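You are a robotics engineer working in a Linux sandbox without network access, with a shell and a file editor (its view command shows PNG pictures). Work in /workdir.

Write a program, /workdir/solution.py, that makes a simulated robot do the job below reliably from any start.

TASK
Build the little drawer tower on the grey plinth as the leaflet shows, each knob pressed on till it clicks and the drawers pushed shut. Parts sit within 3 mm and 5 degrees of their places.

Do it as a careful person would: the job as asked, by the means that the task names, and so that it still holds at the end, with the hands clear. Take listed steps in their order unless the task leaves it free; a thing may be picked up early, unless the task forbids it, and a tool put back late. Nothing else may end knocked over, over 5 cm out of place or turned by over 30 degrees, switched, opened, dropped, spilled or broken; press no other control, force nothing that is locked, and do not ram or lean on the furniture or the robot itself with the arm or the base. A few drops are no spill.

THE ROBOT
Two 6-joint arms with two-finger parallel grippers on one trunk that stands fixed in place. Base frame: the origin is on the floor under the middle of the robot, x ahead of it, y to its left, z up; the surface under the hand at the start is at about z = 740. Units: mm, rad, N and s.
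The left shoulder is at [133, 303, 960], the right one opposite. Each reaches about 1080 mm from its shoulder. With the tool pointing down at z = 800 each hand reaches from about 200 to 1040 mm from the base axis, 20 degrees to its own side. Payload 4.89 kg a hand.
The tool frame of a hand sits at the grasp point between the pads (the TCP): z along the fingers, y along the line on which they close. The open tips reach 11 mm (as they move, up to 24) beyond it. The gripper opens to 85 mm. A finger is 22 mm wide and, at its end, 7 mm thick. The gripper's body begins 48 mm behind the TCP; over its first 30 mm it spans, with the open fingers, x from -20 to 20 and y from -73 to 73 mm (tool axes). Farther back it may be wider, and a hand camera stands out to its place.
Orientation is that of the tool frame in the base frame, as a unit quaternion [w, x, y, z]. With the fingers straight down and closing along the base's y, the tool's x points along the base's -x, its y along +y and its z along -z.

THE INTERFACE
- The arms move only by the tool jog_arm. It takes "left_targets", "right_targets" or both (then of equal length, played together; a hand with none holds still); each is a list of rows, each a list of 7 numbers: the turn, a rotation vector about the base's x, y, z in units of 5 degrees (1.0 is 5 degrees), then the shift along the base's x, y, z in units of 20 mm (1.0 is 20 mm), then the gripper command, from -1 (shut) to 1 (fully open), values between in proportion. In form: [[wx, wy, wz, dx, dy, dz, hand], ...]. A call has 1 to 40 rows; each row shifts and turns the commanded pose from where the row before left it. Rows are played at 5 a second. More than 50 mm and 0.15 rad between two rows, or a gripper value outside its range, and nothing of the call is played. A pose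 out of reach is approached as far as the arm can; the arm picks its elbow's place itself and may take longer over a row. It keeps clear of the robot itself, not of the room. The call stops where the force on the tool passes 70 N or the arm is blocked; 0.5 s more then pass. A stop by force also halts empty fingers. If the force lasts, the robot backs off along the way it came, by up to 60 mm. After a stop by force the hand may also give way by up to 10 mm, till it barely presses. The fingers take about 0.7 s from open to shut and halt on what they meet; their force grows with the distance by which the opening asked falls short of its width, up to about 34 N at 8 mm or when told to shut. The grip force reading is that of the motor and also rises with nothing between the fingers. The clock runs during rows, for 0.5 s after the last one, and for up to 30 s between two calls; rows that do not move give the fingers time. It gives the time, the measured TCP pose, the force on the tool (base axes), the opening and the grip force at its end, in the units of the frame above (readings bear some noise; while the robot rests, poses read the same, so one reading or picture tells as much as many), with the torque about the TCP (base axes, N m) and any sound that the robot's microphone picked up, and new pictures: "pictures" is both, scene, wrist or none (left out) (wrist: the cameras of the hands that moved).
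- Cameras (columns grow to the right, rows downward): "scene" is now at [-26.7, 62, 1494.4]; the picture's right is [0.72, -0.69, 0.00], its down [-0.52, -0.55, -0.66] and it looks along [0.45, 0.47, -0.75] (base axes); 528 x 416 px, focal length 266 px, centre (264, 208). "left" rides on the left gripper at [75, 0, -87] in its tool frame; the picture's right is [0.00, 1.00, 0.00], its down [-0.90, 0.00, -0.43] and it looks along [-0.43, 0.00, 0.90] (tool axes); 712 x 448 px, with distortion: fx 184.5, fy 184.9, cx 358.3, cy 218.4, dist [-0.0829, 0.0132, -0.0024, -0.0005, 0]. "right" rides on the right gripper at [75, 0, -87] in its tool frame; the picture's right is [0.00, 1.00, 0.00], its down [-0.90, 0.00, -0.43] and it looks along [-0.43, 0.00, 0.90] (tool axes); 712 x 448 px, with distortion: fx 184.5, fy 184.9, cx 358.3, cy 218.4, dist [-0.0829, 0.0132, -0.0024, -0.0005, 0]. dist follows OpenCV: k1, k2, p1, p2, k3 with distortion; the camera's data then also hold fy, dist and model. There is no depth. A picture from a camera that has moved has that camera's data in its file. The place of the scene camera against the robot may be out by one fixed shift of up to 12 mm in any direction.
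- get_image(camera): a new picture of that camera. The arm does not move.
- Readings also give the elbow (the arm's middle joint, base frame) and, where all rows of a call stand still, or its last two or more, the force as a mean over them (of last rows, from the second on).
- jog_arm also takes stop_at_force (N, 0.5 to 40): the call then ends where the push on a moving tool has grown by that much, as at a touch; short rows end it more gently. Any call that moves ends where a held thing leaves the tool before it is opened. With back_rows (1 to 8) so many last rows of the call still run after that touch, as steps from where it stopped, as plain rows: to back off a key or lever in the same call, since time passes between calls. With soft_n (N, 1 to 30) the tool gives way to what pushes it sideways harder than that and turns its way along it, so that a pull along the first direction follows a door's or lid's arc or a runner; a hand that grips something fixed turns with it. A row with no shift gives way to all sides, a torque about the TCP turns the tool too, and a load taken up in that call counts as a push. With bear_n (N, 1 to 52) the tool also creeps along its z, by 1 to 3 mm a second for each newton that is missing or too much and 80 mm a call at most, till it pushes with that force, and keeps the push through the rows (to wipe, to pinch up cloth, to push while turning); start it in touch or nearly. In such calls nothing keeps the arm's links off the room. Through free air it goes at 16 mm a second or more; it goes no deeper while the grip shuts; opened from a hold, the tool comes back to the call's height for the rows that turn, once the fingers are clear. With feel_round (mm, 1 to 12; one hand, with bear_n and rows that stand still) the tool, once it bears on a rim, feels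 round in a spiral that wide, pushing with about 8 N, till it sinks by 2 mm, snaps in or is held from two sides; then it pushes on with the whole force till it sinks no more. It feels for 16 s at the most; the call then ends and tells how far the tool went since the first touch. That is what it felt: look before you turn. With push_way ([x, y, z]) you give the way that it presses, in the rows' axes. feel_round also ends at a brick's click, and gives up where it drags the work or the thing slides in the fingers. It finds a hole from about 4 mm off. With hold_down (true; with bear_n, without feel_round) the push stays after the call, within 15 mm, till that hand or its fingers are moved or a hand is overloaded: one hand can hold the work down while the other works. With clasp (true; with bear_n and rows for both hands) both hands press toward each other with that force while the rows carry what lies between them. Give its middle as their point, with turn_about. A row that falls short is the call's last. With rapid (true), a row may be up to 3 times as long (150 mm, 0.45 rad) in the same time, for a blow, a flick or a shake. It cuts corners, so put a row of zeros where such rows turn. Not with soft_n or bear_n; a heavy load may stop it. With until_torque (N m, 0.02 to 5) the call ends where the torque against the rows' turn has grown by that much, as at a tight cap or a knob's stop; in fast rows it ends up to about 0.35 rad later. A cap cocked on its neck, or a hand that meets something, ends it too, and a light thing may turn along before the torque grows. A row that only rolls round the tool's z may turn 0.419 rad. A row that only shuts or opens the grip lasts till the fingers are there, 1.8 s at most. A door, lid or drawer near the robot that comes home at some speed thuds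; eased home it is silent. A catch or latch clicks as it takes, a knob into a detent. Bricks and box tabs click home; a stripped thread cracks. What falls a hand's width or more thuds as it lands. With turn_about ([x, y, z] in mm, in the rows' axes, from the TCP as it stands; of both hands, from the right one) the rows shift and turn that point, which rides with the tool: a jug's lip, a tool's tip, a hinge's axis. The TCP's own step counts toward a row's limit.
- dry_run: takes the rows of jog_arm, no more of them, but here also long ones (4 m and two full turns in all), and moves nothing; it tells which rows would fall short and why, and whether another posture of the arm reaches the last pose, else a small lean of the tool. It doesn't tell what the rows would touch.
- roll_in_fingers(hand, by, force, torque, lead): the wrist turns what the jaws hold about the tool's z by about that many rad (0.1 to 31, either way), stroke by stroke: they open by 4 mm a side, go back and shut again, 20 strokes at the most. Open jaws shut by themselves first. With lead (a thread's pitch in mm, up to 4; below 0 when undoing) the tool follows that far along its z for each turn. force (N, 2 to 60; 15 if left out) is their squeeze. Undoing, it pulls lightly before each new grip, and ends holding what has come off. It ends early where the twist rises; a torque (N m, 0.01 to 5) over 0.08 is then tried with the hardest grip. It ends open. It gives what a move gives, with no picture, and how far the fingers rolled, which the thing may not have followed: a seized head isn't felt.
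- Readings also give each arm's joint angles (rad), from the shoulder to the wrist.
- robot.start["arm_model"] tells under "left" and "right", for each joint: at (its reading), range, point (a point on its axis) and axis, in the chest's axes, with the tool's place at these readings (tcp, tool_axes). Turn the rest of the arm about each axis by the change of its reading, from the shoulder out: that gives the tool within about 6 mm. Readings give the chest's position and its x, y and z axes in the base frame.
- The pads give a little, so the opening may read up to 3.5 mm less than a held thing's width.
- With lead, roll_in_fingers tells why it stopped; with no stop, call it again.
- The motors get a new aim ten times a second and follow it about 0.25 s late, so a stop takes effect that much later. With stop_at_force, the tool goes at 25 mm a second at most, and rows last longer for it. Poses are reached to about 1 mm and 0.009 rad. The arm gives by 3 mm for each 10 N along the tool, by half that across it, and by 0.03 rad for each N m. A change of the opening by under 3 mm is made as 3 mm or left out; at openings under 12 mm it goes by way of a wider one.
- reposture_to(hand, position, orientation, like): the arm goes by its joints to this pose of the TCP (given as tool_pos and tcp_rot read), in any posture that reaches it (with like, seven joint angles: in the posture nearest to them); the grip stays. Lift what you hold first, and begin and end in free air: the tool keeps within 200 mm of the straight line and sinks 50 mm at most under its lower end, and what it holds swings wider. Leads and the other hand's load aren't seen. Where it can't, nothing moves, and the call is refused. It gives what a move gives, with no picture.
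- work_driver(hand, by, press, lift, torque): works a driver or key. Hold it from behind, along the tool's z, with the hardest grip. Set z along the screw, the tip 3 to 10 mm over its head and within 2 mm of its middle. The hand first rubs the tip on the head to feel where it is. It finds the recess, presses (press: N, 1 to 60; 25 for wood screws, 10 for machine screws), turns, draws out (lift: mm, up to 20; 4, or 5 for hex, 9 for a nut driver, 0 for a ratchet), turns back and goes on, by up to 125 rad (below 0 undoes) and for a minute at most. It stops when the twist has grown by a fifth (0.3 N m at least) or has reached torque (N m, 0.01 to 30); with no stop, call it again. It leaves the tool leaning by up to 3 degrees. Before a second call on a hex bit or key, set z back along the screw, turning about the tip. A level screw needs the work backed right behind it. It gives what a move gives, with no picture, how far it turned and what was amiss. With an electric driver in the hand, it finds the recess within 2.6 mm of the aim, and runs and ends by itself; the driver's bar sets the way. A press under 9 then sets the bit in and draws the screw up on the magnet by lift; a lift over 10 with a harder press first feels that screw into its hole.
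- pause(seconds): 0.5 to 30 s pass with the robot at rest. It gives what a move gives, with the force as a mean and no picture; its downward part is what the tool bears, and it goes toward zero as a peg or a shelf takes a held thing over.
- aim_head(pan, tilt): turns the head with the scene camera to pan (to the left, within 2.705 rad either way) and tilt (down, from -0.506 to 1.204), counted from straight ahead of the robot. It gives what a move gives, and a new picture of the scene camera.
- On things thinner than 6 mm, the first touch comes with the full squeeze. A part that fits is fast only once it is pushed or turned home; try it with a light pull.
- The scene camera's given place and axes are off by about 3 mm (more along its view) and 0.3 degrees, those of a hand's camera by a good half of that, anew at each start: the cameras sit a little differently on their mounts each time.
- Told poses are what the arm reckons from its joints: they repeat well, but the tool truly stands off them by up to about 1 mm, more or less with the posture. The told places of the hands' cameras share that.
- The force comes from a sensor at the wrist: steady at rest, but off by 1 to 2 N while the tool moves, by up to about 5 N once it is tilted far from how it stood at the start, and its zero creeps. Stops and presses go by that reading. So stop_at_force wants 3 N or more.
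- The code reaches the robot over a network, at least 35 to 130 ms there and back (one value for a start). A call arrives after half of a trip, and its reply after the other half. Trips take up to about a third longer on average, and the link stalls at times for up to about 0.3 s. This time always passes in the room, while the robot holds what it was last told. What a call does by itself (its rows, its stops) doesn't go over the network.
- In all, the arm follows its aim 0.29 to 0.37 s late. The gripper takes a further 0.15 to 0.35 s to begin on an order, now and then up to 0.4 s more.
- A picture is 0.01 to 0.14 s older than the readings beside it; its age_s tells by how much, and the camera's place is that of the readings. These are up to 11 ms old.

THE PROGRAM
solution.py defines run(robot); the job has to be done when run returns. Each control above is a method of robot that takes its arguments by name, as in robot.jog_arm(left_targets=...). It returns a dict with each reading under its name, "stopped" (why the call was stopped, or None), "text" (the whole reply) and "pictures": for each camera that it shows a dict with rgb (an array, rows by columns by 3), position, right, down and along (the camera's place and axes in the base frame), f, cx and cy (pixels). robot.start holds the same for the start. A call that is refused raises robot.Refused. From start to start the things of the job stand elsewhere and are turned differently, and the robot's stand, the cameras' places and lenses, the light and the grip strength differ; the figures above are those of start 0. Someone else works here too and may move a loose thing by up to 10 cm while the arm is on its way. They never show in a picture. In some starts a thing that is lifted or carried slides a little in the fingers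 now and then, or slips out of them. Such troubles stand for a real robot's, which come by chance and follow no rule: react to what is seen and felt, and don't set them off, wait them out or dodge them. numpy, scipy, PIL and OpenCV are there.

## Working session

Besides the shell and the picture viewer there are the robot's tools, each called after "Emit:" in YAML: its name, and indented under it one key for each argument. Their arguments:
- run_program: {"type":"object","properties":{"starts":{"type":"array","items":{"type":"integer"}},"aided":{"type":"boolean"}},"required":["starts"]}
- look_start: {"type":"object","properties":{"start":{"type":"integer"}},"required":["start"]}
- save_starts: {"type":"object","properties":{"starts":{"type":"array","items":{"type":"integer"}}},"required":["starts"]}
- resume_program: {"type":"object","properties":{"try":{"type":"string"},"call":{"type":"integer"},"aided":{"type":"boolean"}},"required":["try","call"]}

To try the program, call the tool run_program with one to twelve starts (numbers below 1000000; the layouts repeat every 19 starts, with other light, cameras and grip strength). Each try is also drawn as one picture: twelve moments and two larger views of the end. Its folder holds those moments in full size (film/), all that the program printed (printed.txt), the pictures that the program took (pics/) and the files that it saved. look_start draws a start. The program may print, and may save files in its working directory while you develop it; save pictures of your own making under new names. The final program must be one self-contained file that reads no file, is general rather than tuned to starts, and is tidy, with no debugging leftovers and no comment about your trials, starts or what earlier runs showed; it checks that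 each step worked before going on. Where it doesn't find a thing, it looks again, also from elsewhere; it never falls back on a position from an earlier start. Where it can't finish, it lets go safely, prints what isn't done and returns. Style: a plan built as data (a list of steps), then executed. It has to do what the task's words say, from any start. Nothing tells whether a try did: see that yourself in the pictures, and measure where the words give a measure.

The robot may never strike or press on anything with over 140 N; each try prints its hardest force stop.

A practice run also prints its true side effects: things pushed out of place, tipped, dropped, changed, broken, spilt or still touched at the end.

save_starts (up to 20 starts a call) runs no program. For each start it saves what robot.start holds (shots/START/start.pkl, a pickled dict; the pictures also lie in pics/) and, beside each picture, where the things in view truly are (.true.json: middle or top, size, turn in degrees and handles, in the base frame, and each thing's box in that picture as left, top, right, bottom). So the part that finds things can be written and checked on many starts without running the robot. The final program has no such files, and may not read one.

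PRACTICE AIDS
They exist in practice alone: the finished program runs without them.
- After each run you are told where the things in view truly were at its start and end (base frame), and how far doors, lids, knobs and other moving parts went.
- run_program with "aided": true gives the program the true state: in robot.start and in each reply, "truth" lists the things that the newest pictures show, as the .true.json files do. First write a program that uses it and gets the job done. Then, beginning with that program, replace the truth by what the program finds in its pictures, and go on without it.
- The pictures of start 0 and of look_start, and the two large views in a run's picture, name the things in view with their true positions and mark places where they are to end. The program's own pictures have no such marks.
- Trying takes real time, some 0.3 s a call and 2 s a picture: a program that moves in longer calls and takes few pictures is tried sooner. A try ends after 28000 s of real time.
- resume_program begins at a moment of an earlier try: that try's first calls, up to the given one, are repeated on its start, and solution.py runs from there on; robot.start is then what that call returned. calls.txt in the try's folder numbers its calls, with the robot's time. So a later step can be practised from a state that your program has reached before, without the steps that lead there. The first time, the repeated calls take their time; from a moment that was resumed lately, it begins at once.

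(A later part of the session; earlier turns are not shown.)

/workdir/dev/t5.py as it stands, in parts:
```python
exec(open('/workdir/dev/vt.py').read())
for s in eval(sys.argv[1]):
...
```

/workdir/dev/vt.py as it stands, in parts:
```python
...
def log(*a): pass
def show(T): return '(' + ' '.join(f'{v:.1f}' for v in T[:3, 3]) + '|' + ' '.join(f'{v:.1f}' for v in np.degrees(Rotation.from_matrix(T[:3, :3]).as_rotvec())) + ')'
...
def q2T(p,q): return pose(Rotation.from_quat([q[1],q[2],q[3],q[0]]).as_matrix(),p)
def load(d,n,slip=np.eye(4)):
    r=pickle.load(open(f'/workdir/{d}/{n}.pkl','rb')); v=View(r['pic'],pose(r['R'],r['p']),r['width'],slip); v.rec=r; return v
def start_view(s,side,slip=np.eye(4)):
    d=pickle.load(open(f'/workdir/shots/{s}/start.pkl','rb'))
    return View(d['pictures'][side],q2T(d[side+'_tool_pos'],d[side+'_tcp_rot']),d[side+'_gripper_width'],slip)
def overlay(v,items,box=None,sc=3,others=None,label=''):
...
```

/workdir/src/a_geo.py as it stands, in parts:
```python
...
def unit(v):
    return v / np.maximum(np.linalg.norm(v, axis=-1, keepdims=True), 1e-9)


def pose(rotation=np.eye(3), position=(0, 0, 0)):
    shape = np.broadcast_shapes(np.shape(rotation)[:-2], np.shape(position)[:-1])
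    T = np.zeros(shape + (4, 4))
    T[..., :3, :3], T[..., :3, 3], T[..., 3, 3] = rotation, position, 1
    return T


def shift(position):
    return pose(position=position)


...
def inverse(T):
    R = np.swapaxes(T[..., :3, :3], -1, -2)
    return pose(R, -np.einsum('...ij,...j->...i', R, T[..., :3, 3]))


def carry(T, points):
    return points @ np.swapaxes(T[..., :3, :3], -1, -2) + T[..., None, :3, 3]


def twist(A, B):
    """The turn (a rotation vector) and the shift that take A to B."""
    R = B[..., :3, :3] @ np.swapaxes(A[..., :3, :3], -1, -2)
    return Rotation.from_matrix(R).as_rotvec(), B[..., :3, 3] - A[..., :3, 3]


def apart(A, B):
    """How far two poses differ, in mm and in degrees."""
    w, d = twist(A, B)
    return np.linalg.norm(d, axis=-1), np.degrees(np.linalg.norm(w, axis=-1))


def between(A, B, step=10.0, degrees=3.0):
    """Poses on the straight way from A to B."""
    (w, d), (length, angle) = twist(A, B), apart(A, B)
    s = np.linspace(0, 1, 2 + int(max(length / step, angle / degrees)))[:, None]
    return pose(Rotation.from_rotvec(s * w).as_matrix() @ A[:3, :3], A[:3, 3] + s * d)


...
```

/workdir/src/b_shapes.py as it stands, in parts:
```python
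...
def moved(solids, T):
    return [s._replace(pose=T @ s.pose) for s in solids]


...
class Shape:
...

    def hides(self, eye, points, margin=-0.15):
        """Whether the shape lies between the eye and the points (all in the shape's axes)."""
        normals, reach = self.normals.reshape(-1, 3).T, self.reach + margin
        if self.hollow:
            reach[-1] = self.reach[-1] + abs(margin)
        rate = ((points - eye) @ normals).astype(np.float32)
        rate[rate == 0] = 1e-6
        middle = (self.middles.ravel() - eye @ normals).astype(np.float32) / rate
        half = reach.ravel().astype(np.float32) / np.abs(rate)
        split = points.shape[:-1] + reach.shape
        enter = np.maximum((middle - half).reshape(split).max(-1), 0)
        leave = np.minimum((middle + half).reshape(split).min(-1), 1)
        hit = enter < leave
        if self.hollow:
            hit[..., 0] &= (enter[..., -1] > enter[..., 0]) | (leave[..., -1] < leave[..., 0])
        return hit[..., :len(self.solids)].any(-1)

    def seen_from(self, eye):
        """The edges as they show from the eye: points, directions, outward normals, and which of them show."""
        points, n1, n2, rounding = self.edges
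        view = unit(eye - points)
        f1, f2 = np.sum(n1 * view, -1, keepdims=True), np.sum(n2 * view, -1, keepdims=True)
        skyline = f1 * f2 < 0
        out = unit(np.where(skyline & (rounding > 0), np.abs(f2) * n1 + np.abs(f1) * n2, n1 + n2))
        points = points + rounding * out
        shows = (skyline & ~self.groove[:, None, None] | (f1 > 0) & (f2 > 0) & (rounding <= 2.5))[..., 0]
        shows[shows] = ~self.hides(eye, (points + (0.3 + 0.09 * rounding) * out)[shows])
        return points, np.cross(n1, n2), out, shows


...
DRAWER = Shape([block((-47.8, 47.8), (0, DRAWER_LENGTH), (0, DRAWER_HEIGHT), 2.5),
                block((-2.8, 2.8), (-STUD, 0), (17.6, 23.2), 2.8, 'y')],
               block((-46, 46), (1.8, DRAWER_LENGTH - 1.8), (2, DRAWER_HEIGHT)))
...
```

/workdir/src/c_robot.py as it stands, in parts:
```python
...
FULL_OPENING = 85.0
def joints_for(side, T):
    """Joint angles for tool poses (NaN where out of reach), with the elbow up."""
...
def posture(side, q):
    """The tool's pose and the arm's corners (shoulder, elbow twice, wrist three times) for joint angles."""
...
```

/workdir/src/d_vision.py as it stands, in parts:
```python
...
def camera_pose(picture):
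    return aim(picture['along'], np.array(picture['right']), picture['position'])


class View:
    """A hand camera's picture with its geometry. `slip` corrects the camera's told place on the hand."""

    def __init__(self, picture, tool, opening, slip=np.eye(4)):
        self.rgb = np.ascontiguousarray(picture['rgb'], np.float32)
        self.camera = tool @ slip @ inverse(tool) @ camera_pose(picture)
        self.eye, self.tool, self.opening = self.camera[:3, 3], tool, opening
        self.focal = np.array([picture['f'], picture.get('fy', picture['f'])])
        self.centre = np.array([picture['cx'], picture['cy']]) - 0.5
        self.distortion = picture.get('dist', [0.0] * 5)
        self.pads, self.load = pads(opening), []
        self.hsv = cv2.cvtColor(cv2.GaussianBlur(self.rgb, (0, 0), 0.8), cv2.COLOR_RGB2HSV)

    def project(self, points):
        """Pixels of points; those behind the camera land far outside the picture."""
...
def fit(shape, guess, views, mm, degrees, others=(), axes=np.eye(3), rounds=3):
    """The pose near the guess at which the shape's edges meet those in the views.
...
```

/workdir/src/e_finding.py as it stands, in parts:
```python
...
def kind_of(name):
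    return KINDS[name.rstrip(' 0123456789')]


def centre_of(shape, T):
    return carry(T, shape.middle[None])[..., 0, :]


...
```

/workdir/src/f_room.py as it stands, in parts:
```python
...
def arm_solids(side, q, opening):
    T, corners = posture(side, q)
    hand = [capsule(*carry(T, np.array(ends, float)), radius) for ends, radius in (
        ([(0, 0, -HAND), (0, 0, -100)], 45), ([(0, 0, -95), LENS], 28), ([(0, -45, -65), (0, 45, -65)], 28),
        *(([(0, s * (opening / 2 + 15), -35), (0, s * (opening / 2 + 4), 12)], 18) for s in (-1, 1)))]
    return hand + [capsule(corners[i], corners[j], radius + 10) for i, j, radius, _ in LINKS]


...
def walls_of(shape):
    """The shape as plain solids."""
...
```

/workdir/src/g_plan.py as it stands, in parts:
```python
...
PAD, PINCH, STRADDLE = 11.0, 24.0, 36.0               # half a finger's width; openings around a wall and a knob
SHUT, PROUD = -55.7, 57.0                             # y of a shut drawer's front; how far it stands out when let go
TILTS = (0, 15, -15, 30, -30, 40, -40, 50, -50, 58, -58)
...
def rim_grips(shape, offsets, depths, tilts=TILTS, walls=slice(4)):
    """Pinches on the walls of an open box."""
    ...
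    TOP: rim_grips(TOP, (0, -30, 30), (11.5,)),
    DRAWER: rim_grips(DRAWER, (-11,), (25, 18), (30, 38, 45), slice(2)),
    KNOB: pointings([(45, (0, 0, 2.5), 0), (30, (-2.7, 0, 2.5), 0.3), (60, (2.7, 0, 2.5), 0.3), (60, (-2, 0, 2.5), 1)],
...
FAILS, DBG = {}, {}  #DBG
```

View /workdir/pics/a.png

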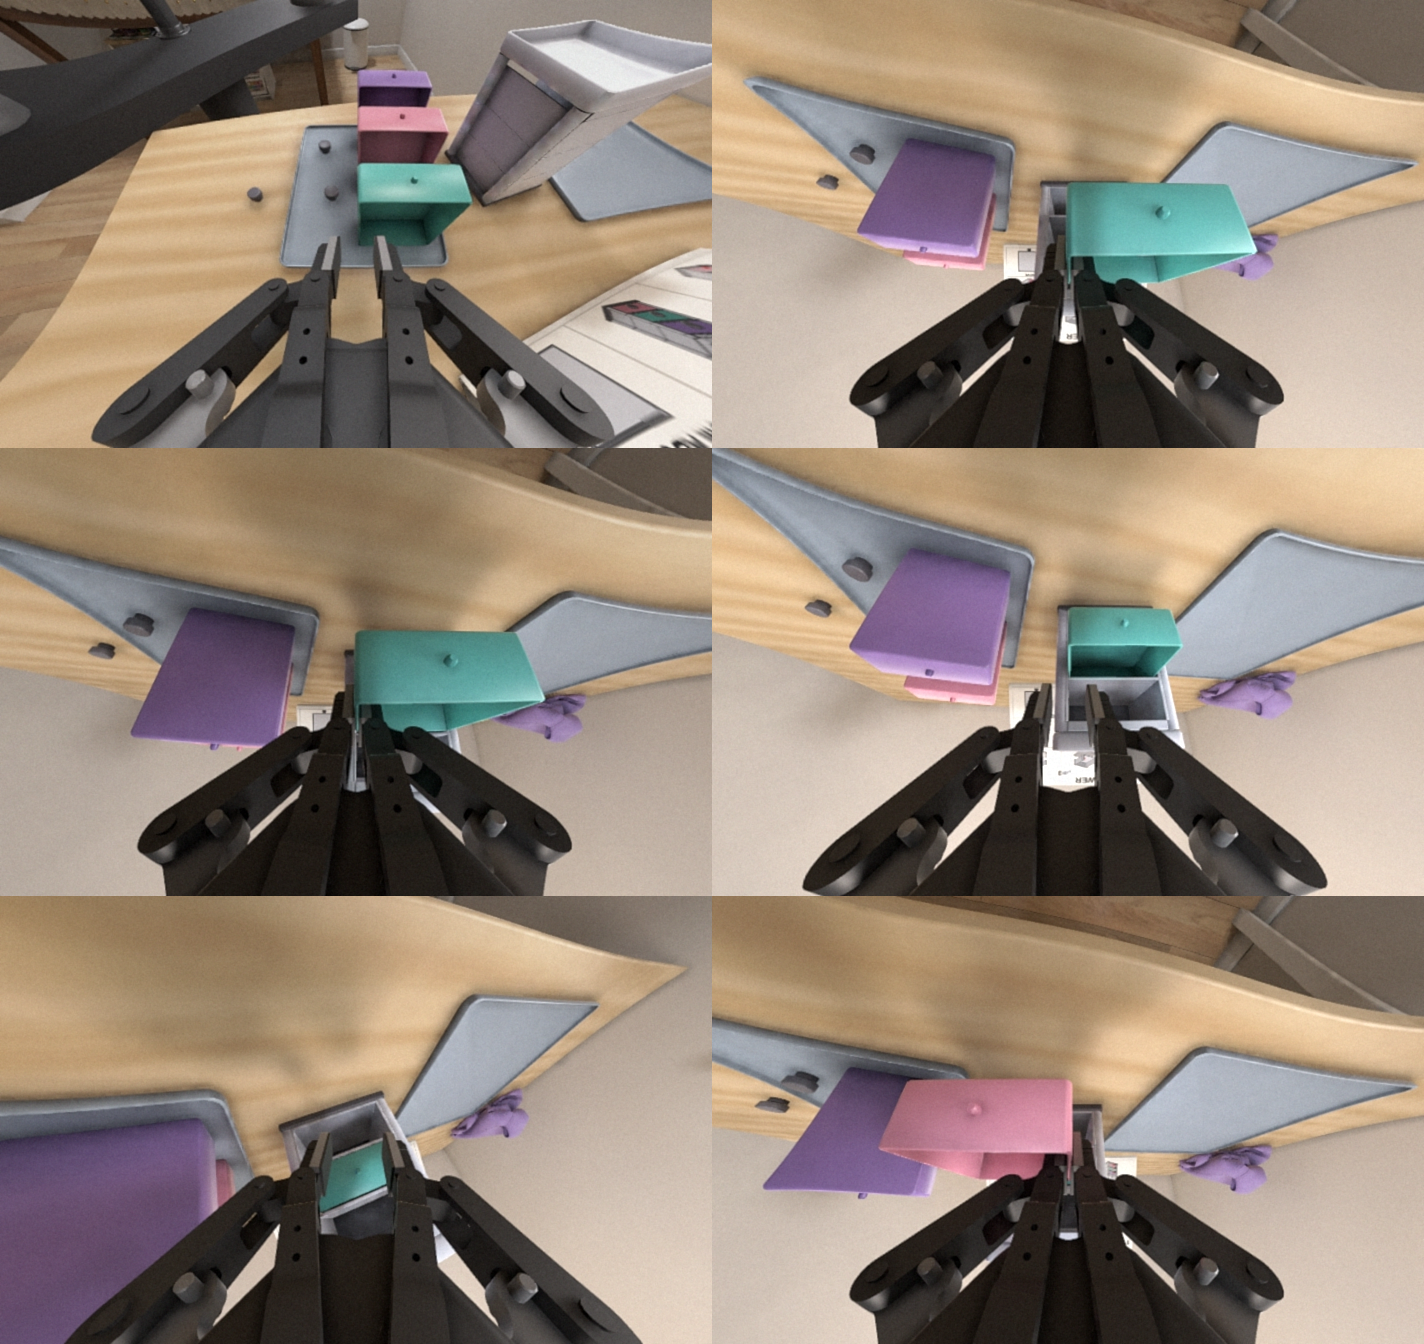

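```bash
cd /workdir; cat > src/h_arm.py <<'EOF'


# ---------------------------------------------------------------- moving an arm

class Setback(Exception):
    """A step did not go as it should; it may be tried again."""


class Dropped(Setback):
    """A part has left the fingers."""

    def __init__(self, name, place):
        super().__init__(f'the {name} slipped out of the fingers')
        self.name, self.place = name, place


class Arm:
    """One arm with its gripper and camera. `pose` is as measured; `target` is where the last row aimed."""

    def __init__(self, robot, side):
        self.robot, self.side = robot, side
        self.part = self.grip = self.taken = None     # the part held; the tool's pose in its axes; the Way it was taken
        self.note(robot.start)
        self.target, self.opening = self.pose, self.width
        self.picture = robot.start['pictures'][side]
        self.lens = inverse(self.pose) @ camera_pose(self.picture)
        view = self.view()
        fingers = fit(view.pads, self.pose, [view], 2.5, 0.1, axes=self.pose[:3, :3])
        if fingers.support > 0.5:
            self.lens = inverse(fingers.pose) @ view.camera

    def note(self, reply):
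        w, x, y, z = reply[f'{self.side}_tcp_rot']
        self.pose = pose(Rotation.from_quat([x, y, z, w]).as_matrix(), reply[f'{self.side}_tool_pos'])
        self.width = reply[f'{self.side}_gripper_width']
        self.force = np.array(reply[f'{self.side}_contact_force'])  #DBG
        self.clicked = any(line.startswith('heard') and ('snap' in line or 'click' in line)
                           for line in reply.get('text', '').splitlines())

    @property
    def joints(self):
        near = joints_for(self.side, shift(np.outer([0, -3, -10], unit(self.target[:3, 3]))) @ self.target)
        return near[np.isfinite(near).all(1).argmax()]

    @property
    def held(self):
        """The pose of the part in the hand."""
        return self.pose @ inverse(self.grip)

    def solids(self):
        solids = arm_solids(self.side, self.joints, self.width)
        return solids + (moved(walls_of(shape_of(self.part)), self.held) if self.part else [])

    def play(self, poses, **options):
        """Goes through the poses, one in each row. Returns whether the arm went all the way."""
        poses = np.concatenate([self.target[None], poses])
        turns, shifts = twist(poses[:-1], poses[1:])
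        hand = np.full(len(turns), min(2 * self.opening / FULL_OPENING - 1, 1))
        rows = np.column_stack([np.degrees(turns) / 5, shifts / 20, hand])
        for some_rows in np.array_split(rows, math.ceil(len(rows) / 40)):
            try:
                reply = self.robot.jog_arm(**{f'{self.side}_targets': some_rows.tolist()}, **options)
            except self.robot.Refused as refusal:
                self.target = self.pose
                raise Setback(f'a move was refused ({refusal})') from None
            self.note(reply)
            if reply['stopped']:
                break
        turn_off, shift_off = twist(poses[-1], self.pose)
        self.target = self.pose
        if not reply['stopped'] and np.linalg.norm(shift_off) < 1.5:      # half of a small miss is the joints' play
            self.target = pose(Rotation.from_rotvec(-turn_off / 2).as_matrix() @ self.pose[:3, :3],
                               self.pose[:3, 3] - shift_off / 2)
        if self.part and self.width < 0.4 * self.taken.grips.width:
            name, self.part = self.part, None
            raise Dropped(name, centre_of(shape_of(name), self.held))
        return not reply['stopped']

    def rest(self, rows, **options):
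        return self.play(np.array([self.target] * rows), **options)

    def shut_to(self, opening):
        self.opening = opening
        self.rest(5)

    def go(self, poses):
        """Goes through the poses and makes sure that the hand has come to the last one."""
        went = self.play(poses)
        if went and 2 < apart(self.pose, poses[-1])[0] < 25:
            went = self.play(between(self.target, poses[-1])[[-1, -1]])
        mm, degrees = apart(self.pose, poses[-1])
        if not went or mm > 4 or degrees > 2:
            raise Setback(f'the {self.side} hand did not arrive')

    def straight(self, *goals, step=25.0):
        legs = [between(a, b, step, 5.0)[1:] for a, b in zip([self.target, *goals], goals)]
        self.go(np.concatenate([rows for leg in legs for rows in (leg, leg[-1:])]))

    def follow(self, postures):
        legs = []
        for a, b in zip(postures, postures[1:]):
            fine = posture(self.side, np.linspace(a, b, 41))[0]
            mm, degrees = apart(fine[:-1], fine[1:])
            leg = posture(self.side, np.linspace(a, b, 2 + int(40 * max(mm.max() / 40, degrees.max() / 7.5))))[0]
            legs += [leg[1:], leg[-1:], leg[-1:]]
        self.go(np.concatenate(legs))

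    def feel(self, goal, newtons, step=4.0):
        """Goes straight toward the goal until it is there or meets this much force. Returns the way left."""
        self.play(between(self.target, goal, step)[1:], stop_at_force=newtons)
        return apart(self.pose, goal)[0]

    def view(self):
        """The last picture, as if taken from where the hand is now."""
        view = View(self.picture, self.pose, self.lens, self.width)
        view.load = [(shape_of(self.part), self.held)] if self.part else []
        return view

    def look(self):
        """Takes a picture, and from it measures how the part in the hand lies in the fingers."""
        self.picture = self.robot.get_image(camera=self.side)['pictures'][self.side]
        if self.part:
            view = View(self.picture, self.pose, self.lens, self.width)
            guess, best = self.pose @ inverse(self.taken.grip), None
            for mm, degrees in ((1.2, 0.7), (4, 5), (9, 14)):
                found = fit(shape_of(self.part), guess, [view], (mm, 0.3, mm), (0.4, degrees, 0.4),
                            axes=self.pose[:3, :3], rounds=3 + int(mm // 4))
                log('     fit', round(found.support, 2), round(found.seen), show(self.taken.grip.T.T @ np.eye(4) if 0 else inverse(self.pose) @ found.pose @ self.taken.grip)) if best and found.support > best.support + 0.02 else 0  #DBG
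                if best is None:
                    best = found
                elif found.support > best.support + 0.05:
                    best, self.taken = found, self.taken._replace(grip=inverse(found.pose) @ self.pose)
            log('   in hand', self.part, f'{best.support:.2f}', round(best.seen), 'change', show(inverse(self.held) @ best.pose), 'w', self.width)  #DBG
            self.grip = inverse(best.pose) @ self.pose
        return self.view()
EOF
python - <<'EOF'
import re
def sub(f,a,b,n=1):
    s=open(f).read(); assert a in s,(f,a); open(f,'w').write(s.replace(a,b) if n==0 else s.replace(a,b,n))
sub('src/d_vision.py','''    """A hand camera's picture with its geometry. `slip` corrects the camera's told place on the hand."""

    def __init__(self, picture, tool, opening, slip=np.eye(4)):
        self.rgb = np.ascontiguousarray(picture['rgb'], np.float32)
        self.camera = tool @ slip @ inverse(tool) @ camera_pose(picture)
''','''    """A hand camera's picture with its geometry; lens is the camera's pose in the tool's axes."""

    def __init__(self, picture, tool, lens, opening):
        self.rgb = np.ascontiguousarray(picture['rgb'], np.float32)
        self.camera = tool @ lens
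''')
sub('src/e_finding.py','''def centre_of(shape, T):''','''def shape_of(name):
    return kind_of(name).shape


def centre_of(shape, T):''')
for f in ('src/e_finding.py','src/g_plan.py'):
    s=open(f).read()
    s=re.sub(r'kind_of\(([\w.]+)\)\.shape',r'shape_of(\1)',s).replace('def shape_of(name):\n    return shape_of(name)','def shape_of(name):\n    return kind_of(name).shape')
    open(f,'w').write(s)
sub('src/g_plan.py','SHUT, PROUD = -55.7, 57.0 ','SHUT, PROUD = -55.7, 50.0 ')
sub('src/g_plan.py','rim_grips(DRAWER, (-11,), (25, 18)','rim_grips(DRAWER, (-18,), (25, 18)')
sub('src/b_shapes.py','''    def seen_from(self, eye):
        pieces = []
''','''    def hides(self, eye, points, margin=-0.15):
        return np.any([shape.hides(carry(inverse(T), eye[None])[0], carry(inverse(T), points), margin)
                       for shape, T in self.parts], 0)

    def seen_from(self, eye):
        pieces = []
''')
sub('dev/vt.py',"v=View(r['pic'],pose(r['R'],r['p']),r['width'],slip)","T=pose(r['R'],r['p']); v=View(r['pic'],T,slip@inverse(T)@camera_pose(r['pic']),r['width'])")
sub('dev/vt.py',"    return View(d['pictures'][side],q2T(d[side+'_tool_pos'],d[side+'_tcp_rot']),d[side+'_gripper_width'],slip)","    T=q2T(d[side+'_tool_pos'],d[side+'_tcp_rot']); return View(d['pictures'][side],T,slip@inverse(T)@camera_pose(d['pictures'][side]),d[side+'_gripper_width'])")
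EOF
cat dev/t5.py; cat lay.py | head -30; ls shots | tr '\n' ' '; python - <<'EOF'
import pickle,glob
for p in sorted(glob.glob('/workdir/shots/*/start.pkl')):
    d=pickle.load(open(p,'rb')); print(p.split('/')[-2],list(d['pictures']),d['left_tool_pos'],d['right_tool_pos'],d['left_gripper_width'])
EOF
```

```text
exec(open('/workdir/dev/vt.py').read())
for s in eval(sys.argv[1]):
    t0=time.time(); w=true_world(s); plan=make_plan(w); FAILS.clear()
    site=choose_site(w,plan)
    d,a=apart(site,w.tower); t1=time.time(); o=[]
    for st in plan:
        if st.action!='push shut':
            g=w.homing(st,site); ways=w.ways(st.part,*g)
            if not ways:
                y=w.stopover(st.part,*g)
                o.append(f'{st.part[:2]} STOP '+(f'{y.cost:.1f} {y.side} o{y.grips.opening} {y.goal[:2,3].round()}' if y else 'NONE'))
                if y: w.loose[st.part]=y.goal; ways=w.ways(st.part,*g)
            if st.action=='press on': ways=w.with_hold(ways)
            o.append(f'{st.part[:2]}{ways[0].side[0].upper()}{ways[0].cost:.1f}' if ways else 'XXX')
        w.tower=site; w.build(st.part,st.level)
    print(s,f'{t1-t0:.0f}+{time.time()-t1:.0f}s',f"cost {DBG['least']:.1f} move {d:.0f}/{min(a,180-a):.0f} front",round(bearing(-site[:3,1])),' '.join(o),flush=True)
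import json,pickle,glob
for s in range(19):
    d=pickle.load(open(f'shots/{s}/start.pkl','rb'))
    print('==',s,'L',d['left_tool_pos'],d['left_tcp_rot'],'R',d['right_tool_pos'],d['right_tcp_rot'],d['chest position'],d['head pan, tilt'], [ (k,p['rgb'].shape[:2],p['f']) for k,p in d['pictures'].items()])
    seen={}
    for f in glob.glob(f'shots/{s}/pics/*.true.json'):
        for t in json.load(open(f))['things']:
            seen[(t['name'],tuple(t['centre']))]=t
    for k in sorted(seen):
        t=seen[k]; print('   ',t['name'],t['centre'],t['size'],t['yaw'],t['foot_top_z'],{a:b for a,b in t.items() if a not in('name','centre','size','yaw','foot_top_z','box','tilt')})
0 1 10 11 12 13 14 15 16 17 18 2 3 4 5 6 7 8 9 0 ['scene', 'right', 'left'] [423.3, 489.3, 1041.2] [472.5, 47.6, 1002.2] 85.2
1 ['scene', 'right', 'left'] [625.0, 330.1, 1043.8] [564.8, -222.4, 984.6] 85.2
10 ['scene', 'right', 'left'] [616.0, 151.9, 1009.6] [488.6, -275.2, 1085.6] 85.1
11 ['scene', 'right', 'left'] [614.5, 214.1, 1082.7] [622.8, -378.4, 980.6] 85.3
12 ['scene', 'right', 'left'] [636.7, 337.1, 995.1] [633.6, -224.2, 1021.8] 85.3
13 ['scene', 'right', 'left'] [394.4, 600.6, 983.5] [715.9, -278.2, 995.7] 85.0
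14 ['scene', 'right', 'left'] [592.5, 323.2, 1010.8] [643.6, -164.8, 1020.5] 85.2
15 ['scene', 'right', 'left'] [546.2, 126.1, 1076.1] [678.0, -314.6, 1010.3] 85.2
16 ['scene', 'right', 'left'] [207.7, 914.1, 1059.6] [560.5, 13.7, 1007.1] 85.3
17 ['scene', 'right', 'left'] [671.6, 333.8, 1081.6] [664.3, -311.3, 1005.4] 85.2
18 ['scene', 'right', 'left'] [677.8, 305.1, 1026.9] [521.7, -203.5, 1066.0] 85.1
2 ['scene', 'right', 'left'] [565.3, 255.2, 1051.2] [586.3, -216.6, 1009.1] 85.2
3 ['scene', 'right', 'left'] [406.6, 591.0, 1034.6] [536.3, -308.0, 1006.8] 85.1
4 ['scene', 'right', 'left'] [350.7, 890.5, 1080.4] [468.5, 73.6, 1068.0] 85.2
5 ['scene', 'right', 'left'] [207.0, 920.3, 1013.9] [560.9, 15.6, 1045.9] 85.1
6 ['scene', 'right', 'left'] [551.7, 260.2, 1005.3] [593.9, -167.8, 1078.8] 85.1
7 ['scene', 'right', 'left'] [619.4, 349.2, 1081.5] [630.9, -226.7, 978.0] 85.1
8 ['scene', 'right', 'left'] [630.9, 118.4, 977.9] [537.0, -310.4, 1028.0] 85.1
9 ['scene', 'right', 'left'] [350.7, 890.2, 1053.6] [557.5, 61.5, 1033.3] 85.3
```

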